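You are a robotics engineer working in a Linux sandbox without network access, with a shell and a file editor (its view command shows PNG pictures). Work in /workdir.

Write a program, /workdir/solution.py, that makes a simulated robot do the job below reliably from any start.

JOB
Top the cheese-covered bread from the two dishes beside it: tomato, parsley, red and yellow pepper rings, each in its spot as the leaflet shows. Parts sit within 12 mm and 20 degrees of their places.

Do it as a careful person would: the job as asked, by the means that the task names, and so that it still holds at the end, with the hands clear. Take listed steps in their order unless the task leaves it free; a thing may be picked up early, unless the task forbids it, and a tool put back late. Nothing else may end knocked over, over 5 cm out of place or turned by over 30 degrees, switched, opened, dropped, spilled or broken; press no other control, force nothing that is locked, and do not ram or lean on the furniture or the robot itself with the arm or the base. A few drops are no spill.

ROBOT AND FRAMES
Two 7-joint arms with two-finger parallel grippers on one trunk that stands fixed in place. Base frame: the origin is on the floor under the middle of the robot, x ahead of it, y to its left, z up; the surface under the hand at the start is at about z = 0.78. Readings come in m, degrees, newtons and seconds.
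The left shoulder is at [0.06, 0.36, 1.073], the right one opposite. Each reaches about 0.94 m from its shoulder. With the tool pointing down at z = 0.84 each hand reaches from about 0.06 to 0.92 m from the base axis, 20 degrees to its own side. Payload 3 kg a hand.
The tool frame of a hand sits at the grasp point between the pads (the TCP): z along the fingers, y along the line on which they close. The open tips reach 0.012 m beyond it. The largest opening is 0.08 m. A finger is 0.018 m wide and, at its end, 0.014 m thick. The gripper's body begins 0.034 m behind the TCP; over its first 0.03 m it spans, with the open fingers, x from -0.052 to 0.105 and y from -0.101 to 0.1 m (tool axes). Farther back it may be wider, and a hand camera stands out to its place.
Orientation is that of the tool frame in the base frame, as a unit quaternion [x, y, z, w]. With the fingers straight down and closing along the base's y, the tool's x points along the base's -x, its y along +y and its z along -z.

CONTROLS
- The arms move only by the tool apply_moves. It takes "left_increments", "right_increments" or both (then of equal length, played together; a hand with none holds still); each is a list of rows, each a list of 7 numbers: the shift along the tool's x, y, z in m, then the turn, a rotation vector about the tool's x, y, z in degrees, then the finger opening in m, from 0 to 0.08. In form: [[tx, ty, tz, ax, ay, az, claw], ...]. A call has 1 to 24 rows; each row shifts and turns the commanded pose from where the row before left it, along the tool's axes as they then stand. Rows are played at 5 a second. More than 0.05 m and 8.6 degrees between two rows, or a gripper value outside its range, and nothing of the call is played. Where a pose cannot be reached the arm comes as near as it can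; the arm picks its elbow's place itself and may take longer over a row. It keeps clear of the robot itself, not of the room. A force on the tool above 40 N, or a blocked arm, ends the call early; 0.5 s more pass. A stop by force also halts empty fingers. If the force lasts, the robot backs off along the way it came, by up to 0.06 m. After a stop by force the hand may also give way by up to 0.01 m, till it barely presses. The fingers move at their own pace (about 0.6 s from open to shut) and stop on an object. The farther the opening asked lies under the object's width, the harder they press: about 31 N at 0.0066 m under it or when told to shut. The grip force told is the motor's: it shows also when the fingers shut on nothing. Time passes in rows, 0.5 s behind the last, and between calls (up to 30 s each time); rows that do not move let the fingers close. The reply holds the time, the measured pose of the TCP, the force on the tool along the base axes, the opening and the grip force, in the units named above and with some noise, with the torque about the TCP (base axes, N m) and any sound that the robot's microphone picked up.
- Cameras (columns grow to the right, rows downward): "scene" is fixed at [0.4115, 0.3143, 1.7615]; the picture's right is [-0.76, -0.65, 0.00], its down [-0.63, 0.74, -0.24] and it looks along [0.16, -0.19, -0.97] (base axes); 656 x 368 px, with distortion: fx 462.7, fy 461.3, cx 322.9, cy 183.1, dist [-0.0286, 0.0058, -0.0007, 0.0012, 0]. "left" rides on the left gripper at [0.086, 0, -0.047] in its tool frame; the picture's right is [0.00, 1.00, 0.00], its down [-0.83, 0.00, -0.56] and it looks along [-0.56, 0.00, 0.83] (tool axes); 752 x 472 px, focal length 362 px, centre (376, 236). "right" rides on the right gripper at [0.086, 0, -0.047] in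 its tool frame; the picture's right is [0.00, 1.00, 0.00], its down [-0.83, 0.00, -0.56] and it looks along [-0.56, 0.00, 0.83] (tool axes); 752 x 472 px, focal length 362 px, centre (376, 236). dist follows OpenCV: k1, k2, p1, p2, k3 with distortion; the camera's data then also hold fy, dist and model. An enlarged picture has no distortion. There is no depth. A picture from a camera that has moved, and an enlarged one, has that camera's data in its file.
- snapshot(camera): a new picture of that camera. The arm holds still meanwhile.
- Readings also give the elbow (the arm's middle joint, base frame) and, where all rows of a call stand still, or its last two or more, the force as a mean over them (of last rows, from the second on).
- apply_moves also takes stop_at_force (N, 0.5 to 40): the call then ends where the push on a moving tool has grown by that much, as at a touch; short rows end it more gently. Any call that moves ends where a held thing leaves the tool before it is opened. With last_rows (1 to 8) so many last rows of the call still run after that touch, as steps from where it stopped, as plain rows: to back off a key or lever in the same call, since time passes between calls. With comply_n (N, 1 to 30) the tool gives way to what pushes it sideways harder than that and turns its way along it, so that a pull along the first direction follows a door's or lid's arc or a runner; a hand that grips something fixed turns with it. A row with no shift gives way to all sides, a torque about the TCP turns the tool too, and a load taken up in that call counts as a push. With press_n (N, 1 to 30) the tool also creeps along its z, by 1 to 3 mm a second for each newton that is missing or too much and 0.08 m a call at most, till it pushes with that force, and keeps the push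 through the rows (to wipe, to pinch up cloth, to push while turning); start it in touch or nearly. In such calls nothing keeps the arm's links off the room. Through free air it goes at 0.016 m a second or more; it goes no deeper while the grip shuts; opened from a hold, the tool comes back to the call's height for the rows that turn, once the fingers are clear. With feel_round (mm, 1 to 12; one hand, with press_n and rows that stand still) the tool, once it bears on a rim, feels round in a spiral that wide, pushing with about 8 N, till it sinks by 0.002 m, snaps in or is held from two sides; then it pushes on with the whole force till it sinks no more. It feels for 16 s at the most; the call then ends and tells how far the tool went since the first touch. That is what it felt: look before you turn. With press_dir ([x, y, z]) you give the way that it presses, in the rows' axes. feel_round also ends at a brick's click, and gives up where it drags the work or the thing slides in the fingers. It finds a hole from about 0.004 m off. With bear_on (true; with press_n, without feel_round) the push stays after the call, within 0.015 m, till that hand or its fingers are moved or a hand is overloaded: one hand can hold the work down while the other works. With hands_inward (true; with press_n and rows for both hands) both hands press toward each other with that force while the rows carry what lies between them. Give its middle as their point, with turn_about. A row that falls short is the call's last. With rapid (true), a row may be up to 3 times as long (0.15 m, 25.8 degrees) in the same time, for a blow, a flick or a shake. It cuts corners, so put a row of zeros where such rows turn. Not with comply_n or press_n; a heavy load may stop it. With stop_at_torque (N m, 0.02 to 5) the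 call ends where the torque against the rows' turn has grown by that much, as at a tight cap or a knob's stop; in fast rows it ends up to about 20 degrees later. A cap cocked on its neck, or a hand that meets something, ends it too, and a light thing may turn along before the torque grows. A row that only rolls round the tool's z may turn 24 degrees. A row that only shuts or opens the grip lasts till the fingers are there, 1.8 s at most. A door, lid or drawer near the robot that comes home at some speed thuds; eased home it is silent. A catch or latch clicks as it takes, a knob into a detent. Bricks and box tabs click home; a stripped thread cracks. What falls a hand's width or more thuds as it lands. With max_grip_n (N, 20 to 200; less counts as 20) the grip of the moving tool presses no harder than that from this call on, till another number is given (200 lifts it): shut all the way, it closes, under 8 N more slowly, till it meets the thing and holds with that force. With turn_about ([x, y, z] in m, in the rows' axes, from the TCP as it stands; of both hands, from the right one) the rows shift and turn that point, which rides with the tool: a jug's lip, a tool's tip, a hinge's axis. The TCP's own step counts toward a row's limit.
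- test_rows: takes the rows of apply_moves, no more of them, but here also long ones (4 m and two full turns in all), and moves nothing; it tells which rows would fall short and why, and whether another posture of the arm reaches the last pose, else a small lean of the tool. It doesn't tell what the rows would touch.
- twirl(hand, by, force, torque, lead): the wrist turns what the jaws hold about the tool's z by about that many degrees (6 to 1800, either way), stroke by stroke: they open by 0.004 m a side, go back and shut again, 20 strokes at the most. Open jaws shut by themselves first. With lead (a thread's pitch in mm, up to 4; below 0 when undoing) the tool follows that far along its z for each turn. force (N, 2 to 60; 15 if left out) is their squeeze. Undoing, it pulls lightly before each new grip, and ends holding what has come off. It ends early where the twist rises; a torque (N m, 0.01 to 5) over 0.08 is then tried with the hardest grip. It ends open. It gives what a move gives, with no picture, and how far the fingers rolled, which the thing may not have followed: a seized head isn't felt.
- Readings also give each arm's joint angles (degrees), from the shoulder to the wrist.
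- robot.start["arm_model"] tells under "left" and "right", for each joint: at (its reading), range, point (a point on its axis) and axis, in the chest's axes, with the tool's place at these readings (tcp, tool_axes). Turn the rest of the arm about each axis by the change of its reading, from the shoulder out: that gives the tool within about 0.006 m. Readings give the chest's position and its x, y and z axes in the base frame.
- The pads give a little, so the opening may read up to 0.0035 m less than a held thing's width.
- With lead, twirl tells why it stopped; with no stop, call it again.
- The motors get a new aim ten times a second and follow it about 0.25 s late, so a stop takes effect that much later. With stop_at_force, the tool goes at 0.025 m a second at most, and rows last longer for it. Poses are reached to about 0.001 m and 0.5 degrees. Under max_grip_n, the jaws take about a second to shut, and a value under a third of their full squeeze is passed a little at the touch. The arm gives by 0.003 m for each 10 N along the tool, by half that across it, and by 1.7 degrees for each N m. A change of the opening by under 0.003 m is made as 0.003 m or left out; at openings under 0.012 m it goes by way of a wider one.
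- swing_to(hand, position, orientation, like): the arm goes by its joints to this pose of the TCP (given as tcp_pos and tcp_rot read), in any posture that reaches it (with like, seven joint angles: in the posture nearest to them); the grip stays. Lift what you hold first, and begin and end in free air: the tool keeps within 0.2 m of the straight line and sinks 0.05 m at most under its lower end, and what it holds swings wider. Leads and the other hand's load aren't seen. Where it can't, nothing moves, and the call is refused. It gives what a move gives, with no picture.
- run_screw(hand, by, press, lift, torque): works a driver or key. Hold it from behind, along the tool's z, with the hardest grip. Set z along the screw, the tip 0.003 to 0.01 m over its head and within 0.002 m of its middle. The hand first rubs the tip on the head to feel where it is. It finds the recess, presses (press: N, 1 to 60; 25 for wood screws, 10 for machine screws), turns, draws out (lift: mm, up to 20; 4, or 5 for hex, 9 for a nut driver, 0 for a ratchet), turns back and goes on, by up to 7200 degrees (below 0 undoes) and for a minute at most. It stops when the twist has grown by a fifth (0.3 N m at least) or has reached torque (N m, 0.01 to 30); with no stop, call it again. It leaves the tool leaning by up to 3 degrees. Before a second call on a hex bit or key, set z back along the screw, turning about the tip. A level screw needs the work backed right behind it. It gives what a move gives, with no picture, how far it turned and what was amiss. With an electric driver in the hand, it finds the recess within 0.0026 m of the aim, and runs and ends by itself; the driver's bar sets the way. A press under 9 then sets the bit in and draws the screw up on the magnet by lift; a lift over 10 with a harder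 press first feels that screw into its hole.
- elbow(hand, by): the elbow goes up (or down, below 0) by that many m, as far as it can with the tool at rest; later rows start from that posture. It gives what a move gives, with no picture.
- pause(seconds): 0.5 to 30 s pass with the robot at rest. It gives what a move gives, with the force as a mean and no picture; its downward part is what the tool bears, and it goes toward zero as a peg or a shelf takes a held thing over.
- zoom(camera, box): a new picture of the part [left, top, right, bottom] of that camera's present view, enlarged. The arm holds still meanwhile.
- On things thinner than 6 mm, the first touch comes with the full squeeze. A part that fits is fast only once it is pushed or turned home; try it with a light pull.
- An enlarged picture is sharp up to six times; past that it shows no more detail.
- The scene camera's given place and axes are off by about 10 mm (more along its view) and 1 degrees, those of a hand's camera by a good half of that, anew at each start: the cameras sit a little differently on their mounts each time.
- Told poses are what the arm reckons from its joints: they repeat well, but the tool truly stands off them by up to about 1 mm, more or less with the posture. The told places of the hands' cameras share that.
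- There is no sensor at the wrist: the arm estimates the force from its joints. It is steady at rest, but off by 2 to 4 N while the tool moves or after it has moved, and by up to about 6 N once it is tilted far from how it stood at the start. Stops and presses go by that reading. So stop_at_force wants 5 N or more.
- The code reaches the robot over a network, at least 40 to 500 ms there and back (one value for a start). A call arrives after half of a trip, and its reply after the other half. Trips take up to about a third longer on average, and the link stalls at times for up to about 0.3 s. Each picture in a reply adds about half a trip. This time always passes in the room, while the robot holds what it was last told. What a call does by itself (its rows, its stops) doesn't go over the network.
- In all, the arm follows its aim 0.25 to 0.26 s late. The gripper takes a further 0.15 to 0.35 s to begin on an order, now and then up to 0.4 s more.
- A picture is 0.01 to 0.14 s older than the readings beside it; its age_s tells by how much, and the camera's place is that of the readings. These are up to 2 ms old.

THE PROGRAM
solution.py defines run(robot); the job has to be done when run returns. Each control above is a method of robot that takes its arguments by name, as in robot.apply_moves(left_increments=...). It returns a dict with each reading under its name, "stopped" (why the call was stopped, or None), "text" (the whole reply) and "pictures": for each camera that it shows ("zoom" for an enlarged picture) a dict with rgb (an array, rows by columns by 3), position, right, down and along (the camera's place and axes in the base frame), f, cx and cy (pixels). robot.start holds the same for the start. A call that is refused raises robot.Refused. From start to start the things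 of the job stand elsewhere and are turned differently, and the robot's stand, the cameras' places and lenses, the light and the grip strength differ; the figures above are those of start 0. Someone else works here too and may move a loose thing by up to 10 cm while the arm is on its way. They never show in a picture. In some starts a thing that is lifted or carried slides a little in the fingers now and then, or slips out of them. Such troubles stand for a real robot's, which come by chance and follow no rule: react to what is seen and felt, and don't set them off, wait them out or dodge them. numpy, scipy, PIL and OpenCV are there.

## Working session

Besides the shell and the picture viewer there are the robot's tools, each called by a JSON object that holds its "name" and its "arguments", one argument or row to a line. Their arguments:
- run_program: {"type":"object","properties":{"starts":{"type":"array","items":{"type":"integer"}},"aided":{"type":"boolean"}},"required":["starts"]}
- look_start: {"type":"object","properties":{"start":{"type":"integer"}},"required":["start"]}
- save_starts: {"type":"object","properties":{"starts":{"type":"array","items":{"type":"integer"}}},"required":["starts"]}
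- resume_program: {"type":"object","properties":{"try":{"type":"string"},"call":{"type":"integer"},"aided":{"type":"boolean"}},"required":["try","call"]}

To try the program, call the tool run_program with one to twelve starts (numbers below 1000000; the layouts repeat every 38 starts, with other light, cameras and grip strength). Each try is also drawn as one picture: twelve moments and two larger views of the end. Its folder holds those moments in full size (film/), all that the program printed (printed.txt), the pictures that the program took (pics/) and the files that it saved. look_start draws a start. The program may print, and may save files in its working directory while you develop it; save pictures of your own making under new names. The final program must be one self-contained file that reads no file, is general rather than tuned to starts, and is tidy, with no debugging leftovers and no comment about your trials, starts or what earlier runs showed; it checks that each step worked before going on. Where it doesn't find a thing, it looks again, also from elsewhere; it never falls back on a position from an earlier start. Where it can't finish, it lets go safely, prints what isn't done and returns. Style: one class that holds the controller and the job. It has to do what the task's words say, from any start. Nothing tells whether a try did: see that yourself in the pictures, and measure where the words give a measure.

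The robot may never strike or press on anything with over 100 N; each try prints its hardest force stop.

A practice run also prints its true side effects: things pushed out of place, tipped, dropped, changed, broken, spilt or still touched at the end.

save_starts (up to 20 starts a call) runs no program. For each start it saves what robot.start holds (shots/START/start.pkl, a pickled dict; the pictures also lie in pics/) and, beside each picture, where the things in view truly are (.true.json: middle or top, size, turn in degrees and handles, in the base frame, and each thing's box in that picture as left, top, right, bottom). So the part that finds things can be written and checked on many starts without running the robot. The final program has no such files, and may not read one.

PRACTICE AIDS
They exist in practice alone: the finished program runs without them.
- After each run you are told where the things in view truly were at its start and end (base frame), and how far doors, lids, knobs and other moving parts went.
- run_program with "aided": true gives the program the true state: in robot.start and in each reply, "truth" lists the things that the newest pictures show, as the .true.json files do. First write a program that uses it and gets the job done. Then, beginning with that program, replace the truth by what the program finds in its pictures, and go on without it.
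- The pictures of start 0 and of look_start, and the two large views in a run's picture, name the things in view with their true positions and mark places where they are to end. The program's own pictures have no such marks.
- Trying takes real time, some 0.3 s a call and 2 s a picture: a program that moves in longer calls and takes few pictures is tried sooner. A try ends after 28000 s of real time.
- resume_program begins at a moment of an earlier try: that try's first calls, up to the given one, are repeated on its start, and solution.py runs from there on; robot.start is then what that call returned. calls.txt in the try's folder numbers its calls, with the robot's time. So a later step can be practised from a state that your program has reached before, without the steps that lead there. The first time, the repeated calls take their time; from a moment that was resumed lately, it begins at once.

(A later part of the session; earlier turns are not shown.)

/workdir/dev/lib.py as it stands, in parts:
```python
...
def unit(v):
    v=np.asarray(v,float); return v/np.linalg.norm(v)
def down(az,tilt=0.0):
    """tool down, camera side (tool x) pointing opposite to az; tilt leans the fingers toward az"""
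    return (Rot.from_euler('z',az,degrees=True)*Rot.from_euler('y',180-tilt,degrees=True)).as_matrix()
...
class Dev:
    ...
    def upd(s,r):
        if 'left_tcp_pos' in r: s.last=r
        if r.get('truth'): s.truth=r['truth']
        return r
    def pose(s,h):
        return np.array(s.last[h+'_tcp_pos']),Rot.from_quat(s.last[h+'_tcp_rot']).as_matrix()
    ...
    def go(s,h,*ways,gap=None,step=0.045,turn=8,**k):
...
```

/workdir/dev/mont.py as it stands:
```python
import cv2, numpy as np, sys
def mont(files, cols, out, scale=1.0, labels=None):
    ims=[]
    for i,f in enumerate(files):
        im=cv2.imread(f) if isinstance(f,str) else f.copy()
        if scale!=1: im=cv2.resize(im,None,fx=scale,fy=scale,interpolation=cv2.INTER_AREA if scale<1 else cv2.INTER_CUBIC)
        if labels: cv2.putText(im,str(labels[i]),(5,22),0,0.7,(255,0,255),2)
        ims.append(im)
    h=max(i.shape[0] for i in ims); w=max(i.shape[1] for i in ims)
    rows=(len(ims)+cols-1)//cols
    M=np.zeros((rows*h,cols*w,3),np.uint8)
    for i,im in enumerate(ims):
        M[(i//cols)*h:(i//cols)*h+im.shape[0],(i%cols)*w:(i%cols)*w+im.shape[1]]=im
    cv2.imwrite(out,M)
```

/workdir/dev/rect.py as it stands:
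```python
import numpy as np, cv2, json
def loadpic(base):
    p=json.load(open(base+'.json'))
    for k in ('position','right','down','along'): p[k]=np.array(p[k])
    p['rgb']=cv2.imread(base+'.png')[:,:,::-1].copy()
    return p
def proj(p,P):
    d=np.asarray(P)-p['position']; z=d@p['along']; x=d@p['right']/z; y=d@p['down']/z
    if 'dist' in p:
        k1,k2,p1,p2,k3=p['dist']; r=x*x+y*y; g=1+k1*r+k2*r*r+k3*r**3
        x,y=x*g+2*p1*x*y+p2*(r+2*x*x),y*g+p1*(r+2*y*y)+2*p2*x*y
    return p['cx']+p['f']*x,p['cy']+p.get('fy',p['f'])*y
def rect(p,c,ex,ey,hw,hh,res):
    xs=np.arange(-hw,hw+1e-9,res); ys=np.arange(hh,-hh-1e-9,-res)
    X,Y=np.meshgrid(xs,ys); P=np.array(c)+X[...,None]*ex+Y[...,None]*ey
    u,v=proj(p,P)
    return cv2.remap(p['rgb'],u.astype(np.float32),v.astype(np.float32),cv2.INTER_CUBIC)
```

View /workdir/dev/a.png

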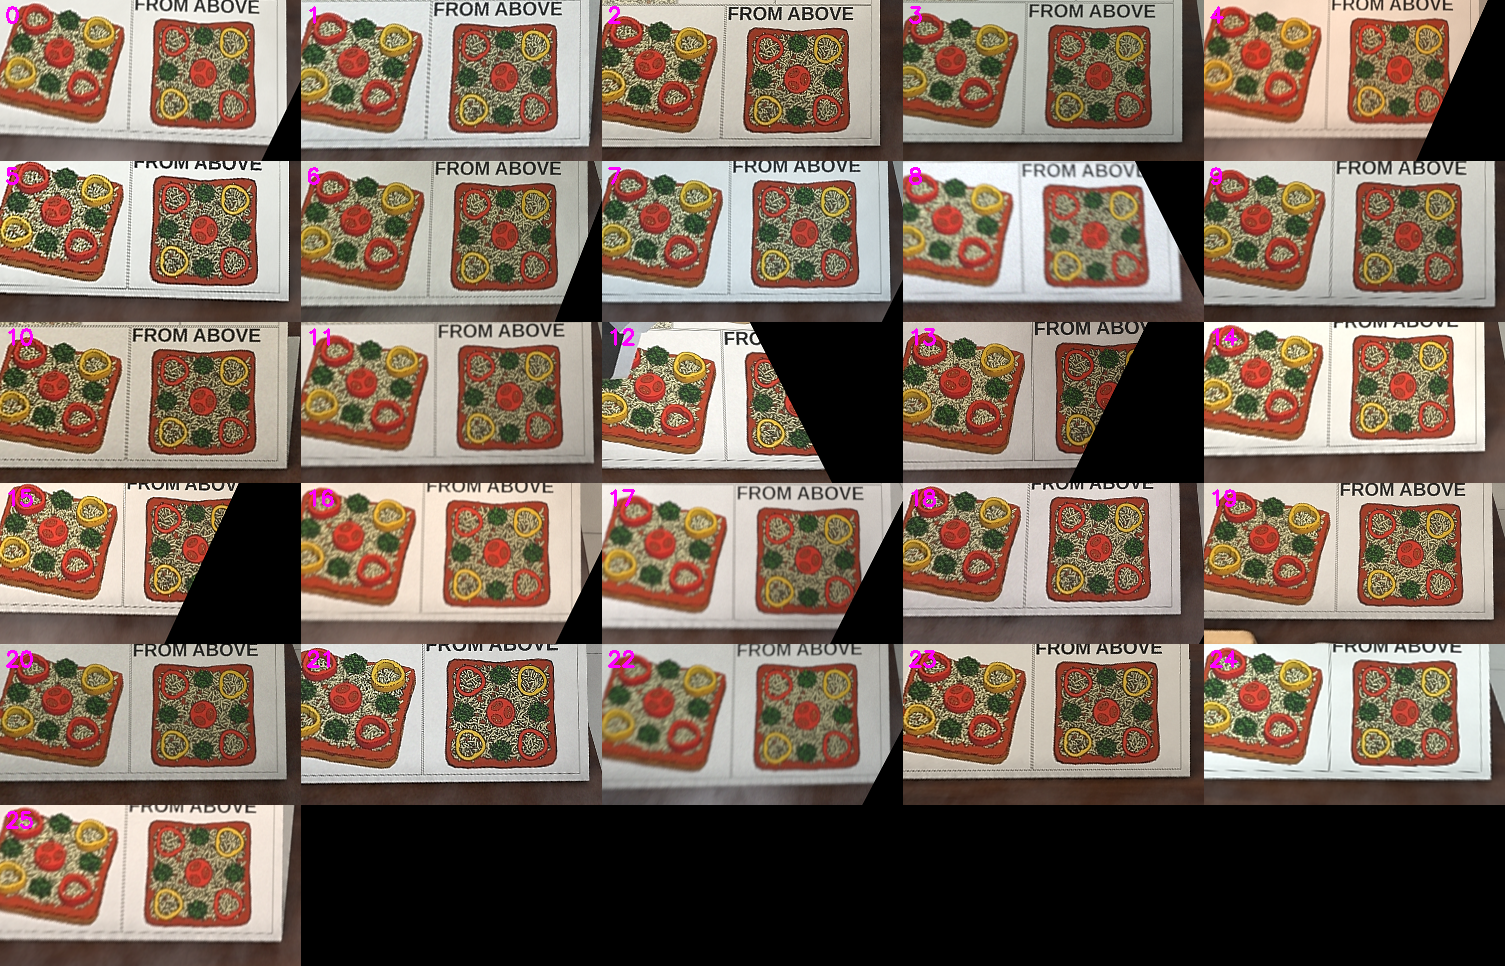

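{"name": "run_program", "arguments": {
  "starts": [0],
  "aided": true
}}

```text
start 0: the program ran to its end; ended at 16 s after 33 calls; force stops 0; side effects: none; picture: runs/005_start0/film.png
truly, at the start (base frame, m): red pepper ring middle [0.736, 0.318, 0.788], turned -104.0 degrees; red pepper ring middle [0.785, 0.249, 0.788], turned 142.0 degrees; yellow pepper ring middle [0.77, 0.2, 0.788], turned 98.0 degrees; yellow pepper ring middle [0.719, 0.272, 0.788], turned -33.0 degrees; curly parsley tuft middle [0.395, -0.031, 0.791], turned -85.0 degrees; curly parsley tuft middle [0.316, -0.104, 0.791], turned -143.0 degrees; curly parsley tuft middle [0.449, -0.084, 0.791], turned -175.0 degrees; curly parsley tuft middle [0.371, -0.155, 0.791], turned 111.0 degrees; cherry tomato slice middle [0.409, -0.117, 0.788], turned -156.0 degrees; pizza leaflet middle [0.674, -0.186, 0.913], turned -134.0 degrees; cheese-covered bread middle [0.549, 0.073, 0.805], turned -135.0 degrees; small pizza board middle [0.549, 0.073, 0.788], turned -135.0 degrees; green pepper ring middle [0.703, 0.22, 0.788], turned -155.0 degrees; square pepper dish middle [0.754, 0.258, 0.785], turned -108.0 degrees; square garnish dish middle [0.383, -0.094, 0.785], turned -136.0 degrees; green pepper ring middle [0.804, 0.296, 0.788], turned 154.0 degrees
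truly, at the end (base frame, m): red pepper ring middle [0.736, 0.318, 0.788], turned -104.0 degrees; red pepper ring middle [0.785, 0.249, 0.788], turned 142.0 degrees; yellow pepper ring middle [0.77, 0.2, 0.788], turned 98.0 degrees; yellow pepper ring middle [0.719, 0.272, 0.788], turned -33.0 degrees; curly parsley tuft middle [0.395, -0.031, 0.791], turned -85.0 degrees; curly parsley tuft middle [0.316, -0.104, 0.791], turned -143.0 degrees; curly parsley tuft middle [0.449, -0.084, 0.791], turned -175.0 degrees; curly parsley tuft middle [0.371, -0.155, 0.791], turned 111.0 degrees; cherry tomato slice middle [0.409, -0.117, 0.788], turned -156.0 degrees; square garnish dish middle [0.383, -0.094, 0.785], turned -136.0 degrees; cheese-covered bread middle [0.549, 0.073, 0.805], turned -135.0 degrees; small pizza board middle [0.549, 0.073, 0.788], turned -135.0 degrees; pizza leaflet middle [0.674, -0.186, 0.913], turned -134.0 degrees; green pepper ring middle [0.703, 0.22, 0.788], turned -155.0 degrees; square pepper dish middle [0.754, 0.258, 0.785], turned -108.0 degrees

left_torque: [-0.05, 0.01, -0.01]
left_finger_gap: 0.0799
left_grip_force: 0.1
left_joint angles: [5.2, 69.2, 1.1, 27.4, -0.9, 91.3, 0.4]
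left_elbow: [0.383, 0.3289, 1.1082]

short left 0.09997347984597318 clock: 4.5
left_tcp_pos: [0.8301, 0.2813, 0.9289]
left_tcp_rot: [0.05, 0.996, 0.003, -0.07]
left_ft_force: [-0.5, 2.9, 2.4]
left_torque: [-0.2, -0.04, 0.13]
left_finger_gap: 0.0799
left_grip_force: 0.2
left_joint angles: [5.5, 69.2, 1.1, 27.3, -0.9, 91.4, 0.2]
left_elbow: [0.383, 0.3272, 1.1079]
lef
short left 0.07426225255082722 clock: 8.5
left_tcp_pos: [0.8253, 0.2417, 0.9297]
left_tcp_rot: [0.08, 0.994, 0.003, -0.068]
left_ft_force: [-1.8, 1.0, 1.3]
left_torque: [-0.08, -0.2, 0.07]
left_finger_gap: 0.0799
left_grip_force: 0.1
left_joint angles: [8.3, 68.2, 1.3, 29.2, -0.9, 90.5, -0.3]
left_elbow: [0.3799, 0.3111, 1.1142]

short left 0.05594186257565756 clock: 11.8
left_tcp_pos: [0.4888, -0.0545, 0.9325]
left_tcp_rot: [0.38, 0.922, 0.027, -0.065]
left_ft_force: [-0.6, 1.4, 1.7]
left_torque: [-0.07, -0.07, -0.07]
left_finger_gap: 0.0799
left_grip_force: 0.1
left_joint angles: [29.6, 22.3, 15.6, 108.8, -6.9, 57.9, 3.9]
left_elbow: [0.2171, 0.245, 1.3
short left 0.17953981969719773 clock: 12.7
left_tcp_pos: [0.489, -0.0545, 0.9326]
left_tcp_rot: [0.379, 0.923, 0.027, -0.064]
left_ft_force: [-0.6, 1.3, 1.7]
left_torque: [-0.13, -0.02, -0.07]
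left_finger_gap: 0.0799
left_grip_force: 0.0
left_joint angles: [29.7, 22.3, 15.6, 108.9, -7.0, 57.8, 3.9]
left_elbow: [0.2171, 0.245, 1.3
short left 0.08941948770730176 clock: 13.6
left_tcp_pos: [0.489, -0.0545, 0.9326]
left_tcp_rot: [0.379, 0.923, 0.027, -0.064]
left_ft_force: [-0.8, 1.1, 1.7]
left_torque: [-0.12, -0.05, -0.08]
left_finger_gap: 0.0799
left_grip_force: 0.0
left_joint angles: [29.7, 22.3, 15.6, 108.9, -7.0, 57.8, 3.9]
left_elbow: [0.2171, 0.245, 1.3
short left 0.18477481897903805 clock: 14.5
left_tcp_pos: [0.489, -0.0545, 0.9326]
left_tcp_rot: [0.379, 0.923, 0.027, -0.064]
left_ft_force: [-0.7, 1.2, 1.7]
left_torque: [-0.14, -0.05, -0.04]
left_finger_gap: 0.0799
left_grip_force: 0.2
left_joint angles: [29.7, 22.3, 15.6, 108.9, -7.0, 57.8, 3.9]
left_elbow: [0.2171, 0.245, 1.3
short left 0.13038722408508926 clock: 15.4
left_tcp_pos: [0.489, -0.0545, 0.9326]
left_tcp_rot: [0.379, 0.923, 0.027, -0.064]
left_ft_force: [-0.6, 1.2, 1.7]
left_torque: [-0.15, -0.03, -0.1]
left_finger_gap: 0.0799
left_grip_force: 0.0
left_joint angles: [29.7, 22.3, 15.6, 108.9, -7.0, 57.8, 3.9]
left_elbow: [0.2171, 0.245, 1.33
```

```bash
cd /workdir; grep -v -e '^left_' runs/005_start0/printed.txt | cut -c1-300; cd dev; python3 - <<'E'
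from rect import *
from mont import *
import pickle
o=pickle.load(open('../runs/005_start0/parts.pkl','rb'))
ims=[]
for x,p in o:
    a=np.radians(x['yaw']); ex=np.array([np.cos(a),np.sin(a),0]); ey=np.array([-np.sin(a),np.cos(a),0])
    c=np.array(x['centre']); c[2]=x['foot_top_z'][1] if 'tuft' not in x['name'] else c[2]
    ims.append(rect(p,c,ex,ey,0.03,0.03,0.00015)[...,::-1].copy())
mont(ims,4,'a.png')
E
```

```text
short left 0.057697470693185246 clock: 3.6

short left 0.09997347984597318 clock: 4.5
lef
short left 0.07426225255082722 clock: 8.5

short left 0.05594186257565756 clock: 11.8
short left 0.17953981969719773 clock: 12.7
short left 0.08941948770730176 clock: 13.6
short left 0.18477481897903805 clock: 14.5
short left 0.13038722408508926 clock: 15.4
```

View /workdir/dev/a.png

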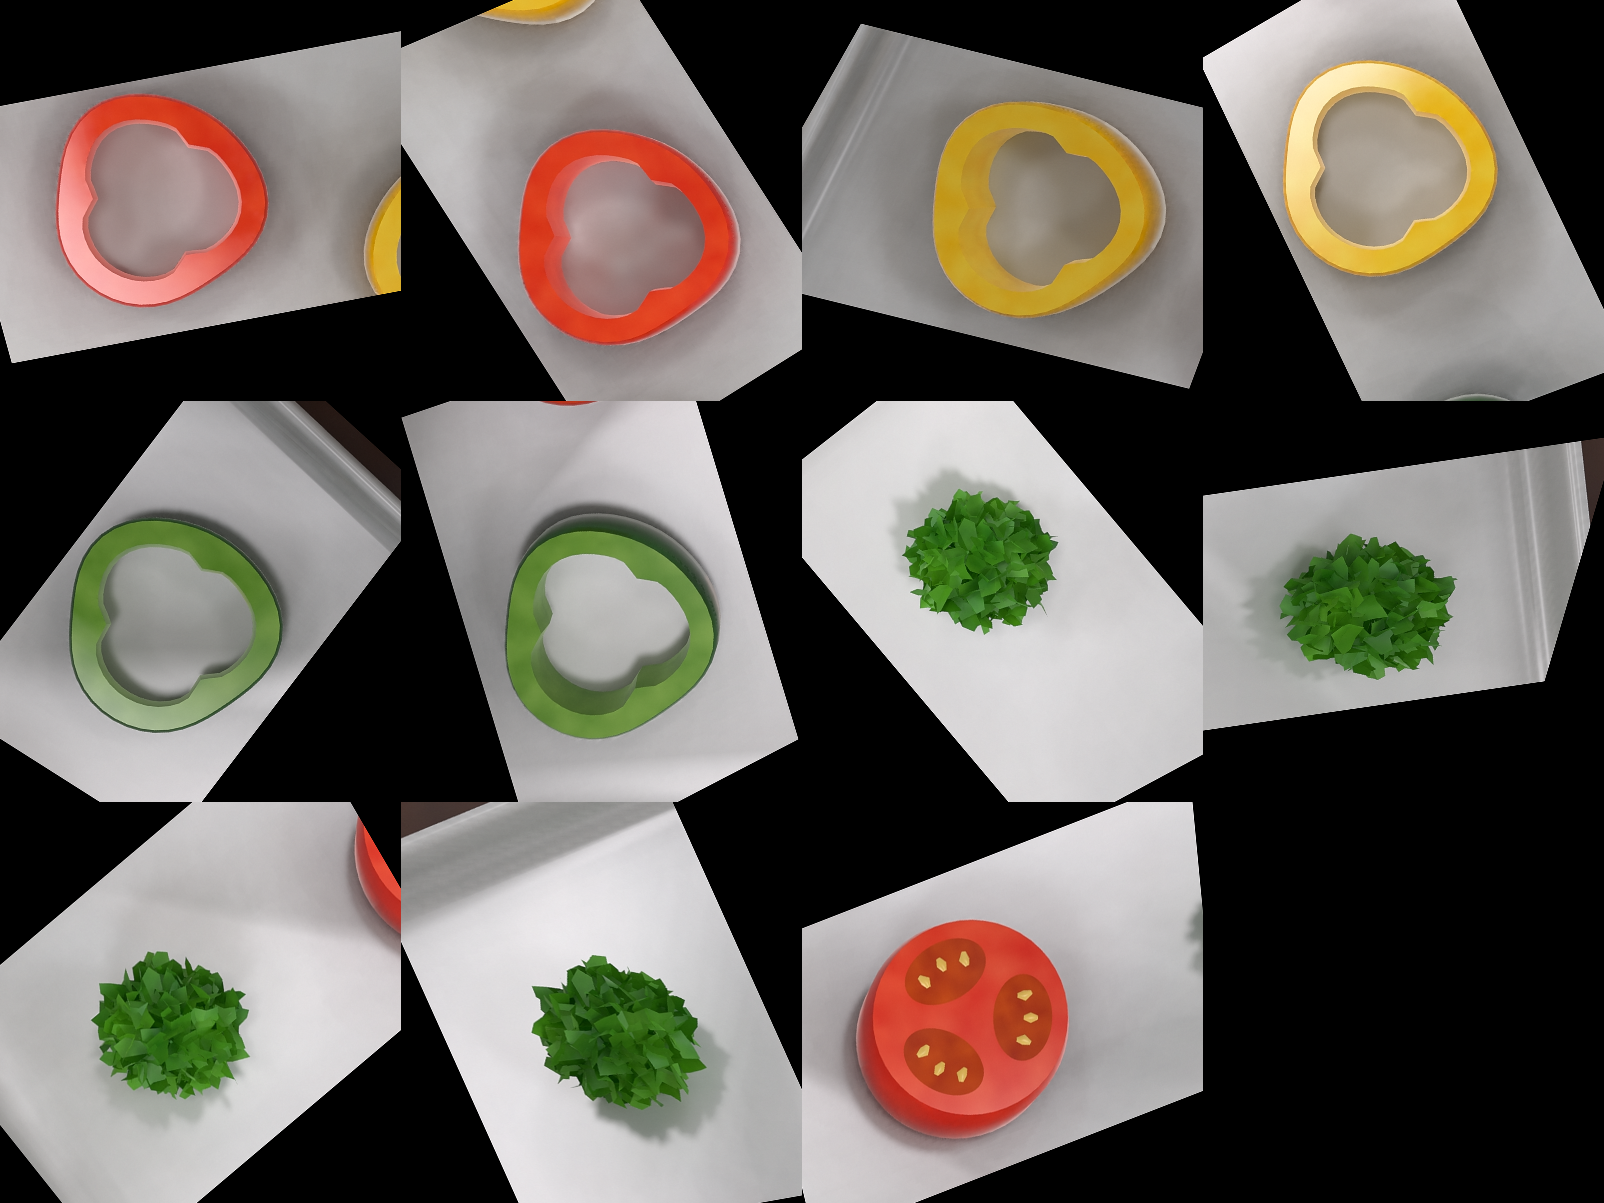

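```bash
cd /workdir; cat dev/lib.py > solution.py; cat >> solution.py <<'E'
SH={'left':np.array([0.06,0.36,1.073]),'right':np.array([0.06,-0.36,1.073])}
def longrows(p,R,ways,gap=0.04):
    rows=[]
    for q,Q in ways:
        rows.append([*map(float,R.T@(q-p)),*map(float,Rot.from_matrix(R.T@Q).as_rotvec(degrees=True)),gap]); p,R=q,Q
    return rows
def run(robot):
    d=Dev(robot); T0=d.truth
    T=lambda n:[x for x in T0 if n in x['name']]
    B=T('bread')[0]; a=np.radians(B['yaw']); ex=np.array([np.cos(a),np.sin(a),0]); ey=np.array([-np.sin(a),np.cos(a),0])
    bc=np.array(B['centre']); bc[2]=0.826
    near=B['yaw']>-100
    if near: pts=[('left',bc+0.04*i*ex+0.04*j*ey) for i,j in ((0,-1),(0,0),(0,1))]
    else:
        pts=[(h,np.array([*x['centre'][:2],0.797])) for x in T('red pepper')[1:]+T('yellow pepper')[:1] for h in ('left','right')]
    seen=set()
    for h,c in pts:
        if not near:
            o='left' if h=='right' else 'right'; sg=1 if o=='left' else -1
            p,R=d.pose(o); d.go(o,(np.array([p[0],p[1],1.15]),R),(np.array([0.25,0.68*sg,1.15]),down(55*sg)))
            p,R=d.pose(h); d.go(h,(np.array([p[0],p[1],1.15]),R),(np.array([0.5,-0.15*sg,1.15]),down(0)))
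        elif not seen:
            p,R=d.pose('right'); d.go('right',(np.array([0.25,-0.68,1.15]),down(-55)))
        rad=np.degrees(np.arctan2(*(c-SH[h])[1::-1]))
        print(h,c.round(3),'dist %.3f'%np.linalg.norm((c-SH[h])[:2]))
        for tilt in ((0,-15,15) if near else (-15,-20,-25,-30)):
            s=''
            p,R=d.pose(h); az0=np.degrees(np.arctan2(-R[1,0],-R[0,0]))
            for rel in (range(-180,120,30) if near else ([-200,-180,-160] if h=='left' else [200,180,160])):
                az=rad+rel
                mid=c+[0,0,0.1]-(0 if near else 0.1)*unit([*(c-SH[h])[:2],0])
                ways=[((p+mid)/2,down((az0+az)/2)),(mid,down(az)),(c+[0,0,0.03],down(az,tilt)),(c,down(az,tilt))]
                t=robot.test_rows(**{h+'_increments':longrows(p,R,ways)})['text']
                ok='short' not in t
                s+=' %d:%s'%(rel,'ok' if ok else 'X')
                key=''.join(ch for ch in t if not ch.isdigit())
                if key not in seen: seen.add(key); print('      >>',rel,tilt,t[:330])
            print('  tilt',tilt,s)
E
```

```text
(no output)
```

{"name": "run_program", "arguments": {
  "starts": [8,23],
  "aided": true
}}

```text
start 8: the program ran to its end; ended at 15 s after 91 calls; force stops 0; side effects: none; picture: runs/006_start8/film.png
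truly, at the start (base frame, m): red pepper ring middle [0.304, 0.699, 0.788], turned -94.0 degrees; red pepper ring middle [0.364, 0.641, 0.788], turned 152.0 degrees; yellow pepper ring middle [0.358, 0.589, 0.788], turned 108.0 degrees; yellow pepper ring middle [0.295, 0.651, 0.788], turned -23.0 degrees; curly parsley tuft middle [0.287, 0.203, 0.791], turned -44.0 degrees; curly parsley tuft middle [0.276, 0.096, 0.791], turned -102.0 degrees; curly parsley tuft middle [0.363, 0.199, 0.791], turned -134.0 degrees; curly parsley tuft middle [0.351, 0.094, 0.791], turned 152.0 degrees; cherry tomato slice middle [0.354, 0.147, 0.788], turned -115.0 degrees; cheese-covered bread middle [0.337, 0.39, 0.805], turned -90.0 degrees; small pizza board middle [0.337, 0.39, 0.788], turned -90.0 degrees; green pepper ring middle [0.288, 0.597, 0.788], turned -145.0 degrees; pizza leaflet middle [0.59, 0.294, 0.913], turned -91.0 degrees; square pepper dish middle [0.332, 0.644, 0.785], turned -97.0 degrees; green pepper ring middle [0.374, 0.69, 0.788], turned 164.0 degrees; square garnish dish middle [0.319, 0.147, 0.785], turned -95.0 degrees
truly, at the end (base frame, m): red pepper ring middle [0.304, 0.699, 0.788], turned -94.0 degrees; red pepper ring middle [0.364, 0.641, 0.788], turned 152.0 degrees; yellow pepper ring middle [0.358, 0.589, 0.788], turned 108.0 degrees; yellow pepper ring middle [0.295, 0.651, 0.788], turned -23.0 degrees; curly parsley tuft middle [0.287, 0.203, 0.791], turned -44.0 degrees; curly parsley tuft middle [0.276, 0.096, 0.791], turned -102.0 degrees; curly parsley tuft middle [0.363, 0.199, 0.791], turned -134.0 degrees; curly parsley tuft middle [0.351, 0.094, 0.791], turned 152.0 degrees; cherry tomato slice middle [0.354, 0.147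, 0.788], turned -115.0 degrees; cheese-covered bread middle [0.337, 0.39, 0.805], turned -90.0 degrees; small pizza board middle [0.337, 0.39, 0.788], turned -90.0 degrees; green pepper ring middle [0.288, 0.597, 0.788], turned -145.0 degrees; square pepper dish middle [0.332, 0.644, 0.785], turned -97.0 degrees; green pepper ring middle [0.374, 0.69, 0.788], turned 164.0 degrees; pizza leaflet middle [0.59, 0.294, 0.913], turned -91.0 degrees; bread slice middle [0.626, 0.624, 0.813]
left [0.297 0.39  0.826] dist 0.239
      >> -180 0 left hand would fall short: row 2, 3, 4 (row 2: joint 4, 7 at its end (1 is at the shoulder); short by 0.024 m and 20.0 degrees; another posture of the arm reaches the last pose)
  tilt 0  -180:X -150:X -120:X -90:X -60:X -30:X 0:X 30:X 60:X 90:X
      >> -60 -15 left hand would fall short: row 2, 3 (row 2: joint 2, 4 at its end (1 is at the shoulder); short by 0.014 m and 3.0 degrees; another posture of the arm reaches the last pose)
      >> -30 -15 left hand would fall short: row 2 (row 2: joint 2, 4 at its end (1 is at the shoulder); short by 0.013 m and 1.0 degrees; another posture of the arm reaches the last pose)
  tilt -15  -180:X -150:X -120:X -90:X -60:X -30:X 0:X 30:X 60:X 90:X
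      >> 30 15 left hand would fall short: row 2, 3, 4 (row 2: joint 2, 4 at its end (1 is at the shoulder); short by 0.013 m and 2.0 degrees; no clear posture reaches the last pose from here; it does with the tool turned by [-12.0, -9.0, -4.0] degrees about the base axes)
  tilt 15  -180:X -150:X -120:X -90:X -60:X -30:X 0:X 30:X 60:X 90:X
left [0.337 0.39  0.826] dist 0.279
      >> -180 0 left hand would fall short: row 3, 4 (row 3: the arm would meet the robot's body; short by 0.018 m and 0.0 degrees; another posture of the arm reaches the last pose)
      >> -150 0 every row is in reach
  tilt 0  -180:X -150:ok -120:ok -90:ok -60:ok -30:ok 0:ok 30:ok 60:ok 90:ok
  tilt -15  -180:X -150:X -120:ok -90:ok -60:ok -30:ok 0:ok 30:ok 60:ok 90:ok
      >> -30 15 left hand would fall short: row 3, 4 (row 3: joint 4 at its end (1 is at the shoulder); short by 0.041 m and 9.0 degrees; another posture of the arm reaches the last pose)
  tilt 15  -180:ok -150:ok -120:ok -90:ok -60:ok -30:X 0:X 30:X 60:ok 90:ok
left [0.377 0.39  0.826] dist 0.318
  tilt 0  -180:ok -150:ok -120:ok -90:ok -60:ok -30:ok 0:ok 30:ok 60:ok 90:ok
  tilt -15  -180:ok -150:ok -120:ok -90:ok -60:ok -30:ok 0:ok 30:ok 60:ok 90:ok
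  tilt 15  -180:ok -150:ok -120:ok -90:ok -60:ok -30:ok 0:ok 30:ok 60:ok 90:ok

start 23: the program ran to its end; ended at 54 s after 56 calls; force stops 0; side effects: none; picture: runs/006_start23/film.png
truly, at the start (base frame, m): red pepper ring middle [0.798, 0.084, 0.788], turned -111.0 degrees; red pepper ring middle [0.839, 0.01, 0.788], turned 135.0 degrees; yellow pepper ring middle [0.818, -0.037, 0.788], turned 91.0 degrees; yellow pepper ring middle [0.775, 0.04, 0.788], turned -40.0 degrees; curly parsley tuft middle [0.46, -0.245, 0.791], turned -85.0 degrees; curly parsley tuft middle [0.381, -0.318, 0.791], turned -143.0 degrees; curly parsley tuft middle [0.514, -0.297, 0.791], turned -175.0 degrees; curly parsley tuft middle [0.437, -0.368, 0.791], turned 111.0 degrees; cherry tomato slice middle [0.474, -0.33, 0.788], turned -156.0 degrees; square garnish dish middle [0.448, -0.308, 0.785], turned -136.0 degrees; pizza leaflet middle [0.686, -0.396, 0.913], turned -133.0 degrees; cheese-covered bread middle [0.62, -0.139, 0.805], turned -135.0 degrees; small pizza board middle [0.62, -0.139, 0.788], turned -135.0 degrees
truly, at the end (base frame, m): red pepper ring middle [0.798, 0.084, 0.788], turned -111.0 degrees; red pepper ring middle [0.839, 0.01, 0.788], turned 135.0 degrees; yellow pepper ring middle [0.818, -0.037, 0.788], turned 91.0 degrees; yellow pepper ring middle [0.775, 0.04, 0.788], turned -40.0 degrees; curly parsley tuft middle [0.46, -0.245, 0.791], turned -85.0 degrees; curly parsley tuft middle [0.514, -0.297, 0.791], turned -175.0 degrees; curly parsley tuft middle [0.437, -0.368, 0.791], turned 111.0 degrees; cherry tomato slice middle [0.474, -0.33, 0.788], turned -156.0 degrees; cheese-covered bread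 middle [0.62, -0.139, 0.805], turned -135.0 degrees; small pizza board middle [0.62, -0.139, 0.788], turned -135.0 degrees; square garnish dish middle [0.448, -0.308, 0.785], turned -136.0 degrees; pizza leaflet middle [0.686, -0.396, 0.913], turned -133.0 degrees
 >> -200 -20 every row is in reach
  tilt -20  -200:ok -180:ok -160:ok
  tilt -25  -200:ok -180:ok -160:ok
  tilt -30  -200:ok -180:ok -160:ok
short right 0.0024083189157583992 clock: 21.7
left_tcp_pos: [0.2515, 0.6786, 1.1501]
left_tcp_rot: [-0.459, 0.888, 0.0, 0.001]
left_ft_force: [0.5, 2.4, 0.7]
left_torque: [-0.23, 0.08, -0.03]
left_finger_gap: 0.0799
left_grip_force: 0.0
left_joint angles: [-44.9, -34.9, -11.5, 139.6, -6.8, 74.7, 2.1]
left_elbow: [-0.032, 0.2909, 1.3
right [0.839 0.01  0.797] dist 0.862
      >> 200 -15 right hand would fall short: row 3, 4 (row 3: the arm is stretched; short by 0.019 m and 2.0 degrees; no clear posture reaches the last pose from here)
  tilt -15  200:X 180:X 160:X
  tilt -20  200:ok 180:ok 160:ok
  tilt -25  200:ok 180:ok 160:ok
  tilt -30  200:ok 180:ok 160:ok
short right 0.003184336665618154 clock: 30.9
left_tcp_pos: [0.2512, 0.6785, 1.1502]
left_tcp_rot: [-0.459, 0.888, 0.0, 0.001]
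left_ft_force: [1.7, 2.5, -1.1]
left_torque: [-0.36, 0.17, -0.03]
left_finger_gap: 0.0799
left_grip_force: 0.0
left_joint angles: [-44.9, -34.9, -11.5, 139.6, -6.8, 74.7, 2.1]
left_elbow: [-0.033, 0.2912, 1.
short left 0.003756327994198598 clock: 35.4
left_tcp_pos: [0.5021, 0.1531, 1.1497]
left_tcp_rot: [-0.004, 1.0, 0.002, -0.001]
left_ft_force: [0.4, 3.5, -1.9]
left_torque: [-0.35, 0.15, 0.19]
left_finger_gap: 0.0799
left_grip_force: 0.0
left_joint angles: [-13.7, -16.0, 35.0, 121.0, 9.4, 72.6, 17.8]
left_elbow: [0.05, 0.3089, 1.395
left [ 0.818 -0.037  0.797] dist 0.856
  tilt -15  -200:X -180:X -160:X
  tilt -20  -200:ok -180:ok -160:ok
  tilt -25  -200:ok -180:ok -160:ok
  tilt -30  -200:ok -180:ok -160:ok
short left 0.003489985673323016 clock: 44.7
left_tcp_pos: [0.2525, 0.6792, 1.1477]
left_tcp_rot: [-0.462, 0.887, -0.002, 0.0]
left_ft_force: [1.8, 4.9, -0.5]
left_torque: [-0.59, 0.06, 0.14]
left_finger_gap: 0.0799
left_grip_force: 0.0
left_joint angles: [-44.5, -34.5, -11.9, 139.7, -6.7, 74.5, 2.4]
left_elbow: [-0.032, 0.2929, 1.
short right 0.0022671568097508634 clock: 49.2
left_tcp_pos: [0.2526, 0.6792, 1.1477]
left_tcp_rot: [-0.462, 0.887, -0.002, 0.0]
left_ft_force: [0.8, 2.8, -1.9]
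left_torque: [-0.21, 0.0, 0.13]
left_finger_gap: 0.0799
left_grip_force: 0.1
left_joint angles: [-44.5, -34.5, -11.9, 139.6, -6.7, 74.5, 2.4]
left_elbow: [-0.032, 0.2929, 1.3
right [ 0.818 -0.037  0.797] dist 0.824
  tilt -15  200:ok 180:ok 160:ok
  tilt -20  200:ok 180:ok 160:ok
  tilt -25  200:ok 180:ok 160:ok
  tilt -30  200:ok 180:ok 160:ok
```

```bash
cd /workdir/dev; python3 - <<'E'
import json,numpy as np
for i in range(26):
    t=json.load(open(f'../shots/{i}/pics/000_scene.true.json'))['things']
    T=lambda n:[x for x in t if n in x['name']]
    B=T('covered')[0];L=T('leaflet')[0]
    def fr(o):
        a=np.radians(o['yaw']); return np.array([[np.cos(a),np.sin(a)],[-np.sin(a),np.cos(a)]])
    loc=lambda o,x:fr(o)@(np.array(x['centre'][:2])-o['centre'][:2])
    f=lambda xs:min(-loc(L,x)[1]-0.0965 for x in xs)
    print(i,'leaflet in bread',loc(B,L).round(3),L['yaw']-B['yaw'],'front edge: bread %.3f garnish %.3f pepper %.3f'%(f([B]),f(T('tuft')+T('tomato')),f(T('red')+T('yellow'))),'pepper x in leaflet %.2f'%max(loc(L,x)[0] for x in T('red')+T('yellow')), [loc(B,x).round(2).tolist() for x in T('dish')])
from rect import *
import cv2
p=loadpic('../runs/004_start0/pics/003_zoom')
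im=p['rgb']; hsv=cv2.cvtColor(im,cv2.COLOR_RGB2HSV).astype(int)
def blobs(m,k,amin):
    m=cv2.morphologyEx(m.astype(np.uint8),cv2.MORPH_CLOSE,np.ones((k,k)))
    out=[]
    for c in cv2.findContours(m,cv2.RETR_EXTERNAL,cv2.CHAIN_APPROX_NONE)[0]:
        h=cv2.convexHull(c); M=cv2.moments(h)
        if M['m00']>amin and M['m10']/M['m00']<620: out.append((M['m10']/M['m00'],M['m01']/M['m00'],M['m00']))
    return np.array(out)
R,G,Bl=[im[...,k].astype(float) for k in range(3)]
g=blobs((G>R+15)&(G>Bl+15),7,1500); y=blobs((hsv[...,0]>17)&(hsv[...,0]<28)&(hsv[...,1]>150),3,3000); r=blobs((R>185)&(G<90),3,3000)
b=blobs((R>G*1.8)&(R>90),9,50000)
print(g,y,r,b,sep='\n')
E
```

```text
0 leaflet in bread [0.095 0.272] 1.0 front edge: bread 0.173 garnish 0.136 pepper 0.103 pepper x in leaflet -0.10 [[-0.28, 0.01], [0.24, 0.0]]
1 leaflet in bread [0.105 0.27 ] 1.0 front edge: bread 0.172 garnish 0.127 pepper 0.088 pepper x in leaflet -0.11 [[0.24, 0.01], [-0.22, 0.04]]
2 leaflet in bread [0.095 0.246] -1.0 front edge: bread 0.151 garnish 0.101 pepper 0.089 pepper x in leaflet -0.09 [[0.24, 0.0]]
3 leaflet in bread [0.122 0.242] 1.0 front edge: bread 0.143 garnish 0.105 pepper 0.067 pepper x in leaflet -0.13 [[0.23, -0.0]]
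4 leaflet in bread [0.132 0.226] -2.0 front edge: bread 0.134 garnish 0.091 pepper 0.079 pepper x in leaflet -0.12 [[0.23, -0.0], [-0.24, 0.02]]
5 leaflet in bread [0.113 0.236] 0.0 front edge: bread 0.140 garnish 0.123 pepper 0.114 pepper x in leaflet -0.11 [[0.24, -0.02], [-0.28, -0.01]]
6 leaflet in bread [0.125 0.248] -6.0 front edge: bread 0.163 garnish 0.102 pepper 0.128 pepper x in leaflet -0.10 [[-0.23, 0.02], [0.24, -0.01]]
7 leaflet in bread [0.123 0.272] 1.0 front edge: bread 0.173 garnish 0.113 pepper 0.133 pepper x in leaflet -0.13 [[-0.27, 0.0], [0.24, 0.02]]
8 leaflet in bread [0.096 0.253] -1.0 front edge: bread 0.158 garnish 0.129 pepper 0.136 pepper x in leaflet -0.09 [[-0.25, -0.0], [0.24, -0.02]]
9 leaflet in bread [0.095 0.234] -2.0 front edge: bread 0.141 garnish 0.083 pepper 0.081 pepper x in leaflet -0.09 [[-0.28, 0.02], [0.22, 0.01]]
10 leaflet in bread [0.098 0.265] 3.0 front edge: bread 0.163 garnish 0.122 pepper 0.101 pepper x in leaflet -0.11 [[0.23, 0.01]]
11 leaflet in bread [0.122 0.274] -1.0 front edge: bread 0.179 garnish 0.102 pepper 0.138 pepper x in leaflet -0.12 [[0.24, 0.03]]
12 leaflet in bread [0.106 0.261] -4.0 front edge: bread 0.171 garnish 0.105 pepper 0.125 pepper x in leaflet -0.09 [[-0.22, 0.02], [0.24, 0.01]]
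13 leaflet in bread [0.124 0.26 ] 1.0 front edge: bread 0.162 garnish 0.116 pepper 0.113 pepper x in leaflet -0.13 [[0.23, 0.01], [-0.28, 0.01]]
14 leaflet in bread [0.124 0.273] -2.0 front edge: bread 0.181 garnish 0.120 pepper 0.143 pepper x in leaflet -0.11 [[-0.24, 0.01], [0.22, 0.01]]
15 leaflet in bread [0.115 0.25 ] -1.0 front edge: bread 0.156 garnish 0.111 pepper 0.104 pepper x in leaflet -0.11 [[-0.25, 0.02], [0.24, -0.0]]
16 leaflet in bread [0.139 0.238] 1.0 front edge: bread 0.139 garnish 0.122 pepper 0.084 pepper x in leaflet -0.14 [[0.23, -0.02], [-0.25, 0.0]]
17 leaflet in bread [0.129 0.275] 2.0 front edge: bread 0.174 garnish 0.119 pepper 0.118 pepper x in leaflet -0.14 [[0.22, 0.02]]
18 leaflet in bread [0.124 0.243] 4.0 front edge: bread 0.137 garnish 0.123 pepper 0.093 pepper x in leaflet -0.14 [[0.22, -0.01], [-0.24, -0.01]]
19 leaflet in bread [0.123 0.206] 0.0 front edge: bread 0.110 garnish 0.081 pepper 0.059 pepper x in leaflet -0.12 [[0.23, -0.01], [-0.28, 0.01]]
20 leaflet in bread [0.101 0.275] -1.0 front edge: bread 0.180 garnish 0.133 pepper 0.124 pepper x in leaflet -0.10 [[0.23, 0.0], [-0.26, 0.02]]
21 leaflet in bread [0.141 0.264] 1.0 front edge: bread 0.165 garnish 0.097 pepper 0.138 pepper x in leaflet -0.15 [[0.23, 0.03], [-0.24, -0.01]]
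22 leaflet in bread [0.129 0.221] 3.0 front edge: bread 0.118 garnish 0.101 pepper 0.046 pepper x in leaflet -0.14 [[0.24, -0.01], [-0.28, 0.02]]
23 leaflet in bread [0.135 0.228] 2.0 front edge: bread 0.127 garnish 0.097 pepper 0.052 pepper x in leaflet -0.14 [[0.24, -0.0]]
24 leaflet in bread [0.118 0.264] 3.0 front edge: bread 0.161 garnish 0.147 pepper 0.118 pepper x in leaflet -0.13 [[-0.26, -0.0], [0.23, -0.02]]
25 leaflet in bread [0.106 0.264] -4.0 front edge: bread 0.175 garnish 0.096 pepper 0.121 pepper x in leaflet -0.09 [[0.24, 0.02], [-0.25, 0.02]]
[[ 386.30544576  376.38570487 3036.        ]
 [ 508.14420266  258.99788892 3079.        ]
 [ 265.01663468  258.19188526 3126.        ]
 [ 387.64225985  139.6108498  3189.        ]]
[[ 285.91816098  357.21340614 7417.        ]
 [ 488.00602717  158.18682    7521.5       ]]
[[ 485.91156825  358.15949206 6562.5       ]
 [ 386.80760047  258.31857541 5793.5       ]
 [ 286.34187662  156.96926353 6886.5       ]]
[[   385.95747849    254.57464762 117736.5       ]]
```

```bash
cd /workdir; cat dev/lib.py > solution.py; cat >> solution.py <<'E'
def run(robot):
    d=Dev(robot); T0=d.truth
    T=lambda n:[x for x in T0 if n in x['name']]
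    B=T('covered')[0]; a=np.radians(B['yaw']); ex=np.array([np.cos(a),np.sin(a),0]); ey=np.array([-np.sin(a),np.cos(a),0])
    h='right'
    p,R=d.pose('left'); d.go('left',(np.array([0.25,0.68,1.15]),down(55)))
    def st(tag,want=None):
        l=d.last; p,R=d.pose(h)
        print(tag,'t',l['clock'],'err',None if want is None else ((p-want)*1000).round(1),'gap',l[h+'_finger_gap'],'grip',l[h+'_grip_force'],'F',l[h+'_ft_force'],l['stopped'])
    def near(n,c):
        x=min(d.T(n),key=lambda x:np.linalg.norm(np.array(x['centre'][:2])-c[:2])); return x['centre'],x['yaw'],x['tilt'],x['foot_top_z']
    def hold(g,n=1,**k):
        d.gap[h]=g; return d.upd(robot.apply_moves(**{h+'_increments':[[0,0,0,0,0,0,g]]*n},**k))
    for n,x,w,spot,paz in (('tomato',T('tomato')[0],0.031,(0,0),0),('tuft',T('tuft')[0],0.023,(0.043,0),-45)):
        c=np.array(x['centre']); c[2]=0.784+0.0135
        az=paz+(x['yaw']-B['yaw'])
        w0=c+[0,0,0.06]
        d.go(h,(c+[0,0,0.25],down(az)),(w0,down(az)),gap=w+0.01); st('hover',w0)
        hold(w+0.01); st('hold',w0); d.upd(robot.pause(seconds=1)); st('pause',w0)
        d.go(h,(w0,down(az))); st('again',w0)
        robot.snapshot(camera=h)
        d.go(h,(c,down(az)),step=0.015); st('down',c)
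        robot.snapshot(camera=h)
        hold(w-0.004,1,max_grip_n=20); st('shut',c); hold(w-0.004,2); st('shut',c); print(near(n,c))
        d.go(h,(w0,down(az))); st('up',w0);  print(near(n,c))
        robot.snapshot(camera=h)
        t=np.array(B['centre'])+spot[0]*ex+spot[1]*ey; t[2]=0.814+0.0135
        d.go(h,(t+[0,0,0.03],down(paz))); st('over',t+[0,0,0.03]); print(near(n,t))
        d.go(h,(t+[0,0,0.001],down(paz)),step=0.01); st('at',t);print(near(n,t))
        robot.snapshot(camera=h)
        hold(w+0.005); st('open',t); print(near(n,t))
        d.go(h,(t+[0,0,0.06],down(paz)),step=0.015); print('target',t,near(n,t))
        robot.snapshot(camera=h)
    t=np.array(B['centre'])-0.03*ex; t[2]=0.814+0.012
    d.go(h,(t+[0,0,0.06],down(0)),(t+[0,0,0.004],down(0)),gap=0.015); st('pre',t)
    for i in range(10):
        d.upd(robot.apply_moves(right_increments=[[0,0,0.001,0,0,0,0.015]]+[[0,0,0,0,0,0,0.015]]*3)); st('press',t)
    d.go(h,(t+[0,0,0.1],down(0)))
E
```

```text
(no output)
```

{"name": "run_program", "arguments": {
  "starts": [0],
  "aided": true
}}

```text
start 0: the program ran to its end; ended at 54 s after 47 calls; force stops 0; side effects: pz slice broken; picture: runs/007_start0/film.png
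truly, at the start (base frame, m): red pepper ring middle [0.736, 0.318, 0.788], turned -104.0 degrees; red pepper ring middle [0.785, 0.249, 0.788], turned 142.0 degrees; yellow pepper ring middle [0.77, 0.2, 0.788], turned 98.0 degrees; yellow pepper ring middle [0.719, 0.272, 0.788], turned -33.0 degrees; curly parsley tuft middle [0.395, -0.031, 0.791], turned -85.0 degrees; curly parsley tuft middle [0.316, -0.104, 0.791], turned -143.0 degrees; curly parsley tuft middle [0.449, -0.084, 0.791], turned -175.0 degrees; curly parsley tuft middle [0.371, -0.155, 0.791], turned 111.0 degrees; cherry tomato slice middle [0.409, -0.117, 0.788], turned -156.0 degrees; pizza leaflet middle [0.674, -0.186, 0.913], turned -134.0 degrees; cheese-covered bread middle [0.549, 0.073, 0.805], turned -135.0 degrees; small pizza board middle [0.549, 0.073, 0.788], turned -135.0 degrees; green pepper ring middle [0.703, 0.22, 0.788], turned -155.0 degrees; square pepper dish middle [0.754, 0.258, 0.785], turned -108.0 degrees; square garnish dish middle [0.383, -0.094, 0.785], turned -136.0 degrees; green pepper ring middle [0.804, 0.296, 0.788], turned 154.0 degrees
truly, at the end (base frame, m): red pepper ring middle [0.736, 0.318, 0.788], turned -104.0 degrees; red pepper ring middle [0.785, 0.249, 0.788], turned 142.0 degrees; yellow pepper ring middle [0.77, 0.2, 0.788], turned 98.0 degrees; yellow pepper ring middle [0.719, 0.272, 0.788], turned -33.0 degrees; curly parsley tuft middle [0.519, 0.043, 0.818], turned -135.0 degrees; curly parsley tuft middle [0.316, -0.104, 0.791], turned -143.0 degrees; cherry tomato slice middle [0.556, 0.079, 0.814], turned -137.0 degrees; cheese-covered bread middle [0.55, 0.073, 0.803], turned -135.0 degrees; small pizza board middle [0.549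, 0.073, 0.788], turned -135.0 degrees; green pepper ring middle [0.703, 0.22, 0.788], turned -155.0 degrees; square pepper dish middle [0.754, 0.258, 0.785], turned -108.0 degrees; pizza leaflet middle [0.674, -0.186, 0.913], turned -134.0 degrees; square garnish dish middle [0.383, -0.094, 0.785], turned -136.0 degrees; green pepper ring middle [0.804, 0.296, 0.788], turned 154.0 degrees; bread slice middle [0.919, 0.034, 0.813]; serving board middle [0.969, 0.029, 0.788], turned -105.0 degrees
3, 0.2, 1.8] None
([0.549, 0.073, 0.818], -136.0, 0, [0.814, 0.823])
target [0.549  0.073  0.8275] ([0.549, 0.073, 0.818], -136.0, 0, [0.814, 0.823])
hover t 22.4 err [-0.9  0.   0.6] gap 0.0335 grip 0.0 F [0.2, 0.6, 1.7] None
hold t 23.2 err [-0.8 -0.1  0.7] gap 0.0335 grip 0.0 F [0.2, 0.5, 1.6] None
pause t 24.7 err [-0.8 -0.1  0.7] gap 0.0335 grip 0.1 F [0.1, 0.6, 1.8] None
again t 25.5 err [0.  0.8 0.1] gap 0.0335 grip 0.0 F [-0.8, 1.1, 1.2] None
down t 27.1 err [ 0.4 -1.  -1.1] gap 0.0335 grip 0.1 F [0.4, 1.3, 1.4] None
shut t 28.3 err [ 0.2 -0.9 -0.9] gap 0.0211 grip 11.2 F [0.4, 1.3, 1.4] None
shut t 29.3 err [ 0.2 -0.9 -0.9] gap 0.0211 grip 10.9 F [0.4, 1.4, 1.3] None
([0.395, -0.031, 0.791], -85.0, 0, [0.784, 0.798])
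up t 30.2 err [-0.3  0.2 -0.1] gap 0.0211 grip 11.3 F [0.1, 0.9, 0.0] None
([0.395, -0.03, 0.852], -85.0, 0, [0.845, 0.859])
over t 32.3 err [-0.3  0.2  0.9] gap 0.0211 grip 11.5 F [-1.6, -0.4, -0.2] None
([0.519, 0.044, 0.853], -136.0, 0, [0.846, 0.86])
at t 33.4 err [ 0.8 -0.2  1.4] gap 0.0211 grip 11.3 F [-0.5, 1.7, 2.0] None
([0.52, 0.043, 0.823], -135.0, 0, [0.816, 0.83])
open t 34.9 err [0.3 0.4 1. ] gap 0.0281 grip 0.0 F [-0.3, 0.9, 1.2] None
([0.519, 0.043, 0.821], -135.0, 0, [0.814, 0.828])
target [0.51859441 0.04259441 0.8275    ] ([0.519, 0.043, 0.821], -135.0, 0, [0.814, 0.828])
pre t 39.2 err [ 0.1 -0.1  4.9] gap 0.0138 grip 0.3 F [0.3, 0.7, 5.7] None
press t 40.6 err [ 0.2 -0.   4.4] gap 0.014 grip 0.2 F [0.1, 0.5, 6.6] None
press t 41.9 err [0.2 0.1 3.6] gap 0.014 grip 0.2 F [-0.5, 0.3, 7.5] None
press t 43.3 err [0.3 0.3 3.2] gap 0.014 grip 0.9 F [-0.7, 0.0, 8.1] None
press t 44.6 err [0.3 0.1 3.2] gap 0.0138 grip 0.1 F [0.8, 1.3, 8.1] None
press t 46.0 err [0.5 0.4 2.1] gap 0.014 grip 0.4 F [-0.8, -0.1, 9.2] None
press t 47.3 err [0.4 0.3 1.6] gap 0.0138 grip 0.1 F [0.5, 0.8, 10.0] None
press t 48.7 err [0.5 0.2 0.6] gap 0.0138 grip 0.1 F [-0.1, 0.0, 10.3] None
press t 50.0 err [0.5 0.2 0.1] gap 0.014 grip 0.1 F [-0.1, -0.2, 10.7] None
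press t 51.4 err [ 0.2  0.4 -0.7] gap 0.014 grip 0.7 F [-0.1, -0.7, 11.7] None
press t 52.7 err [ 0.4  0.4 -1.2] gap 0.014 grip 0.2 F [-0.7, -0.8, 12.5] None
short right 0.00535693527426043 clock: 54.0
left_tcp_pos: [0.25, 0.6805, 1.1501]
left_tcp_rot: [-0.463, 0.886, 0.0, -0.001]
left_ft_force: [-1.2, 1.3, 0.3]
left_torque: [-0.15, -0.09, 0.05]
left_finger_gap: 0.0799
left_grip_force: 0.0
left_joint angles: [-27.6, -38.0, -25.4, 138.9, -15.9, 76.9, 10.8]
left_elbow: [-0.0769, 0.329, 1
```

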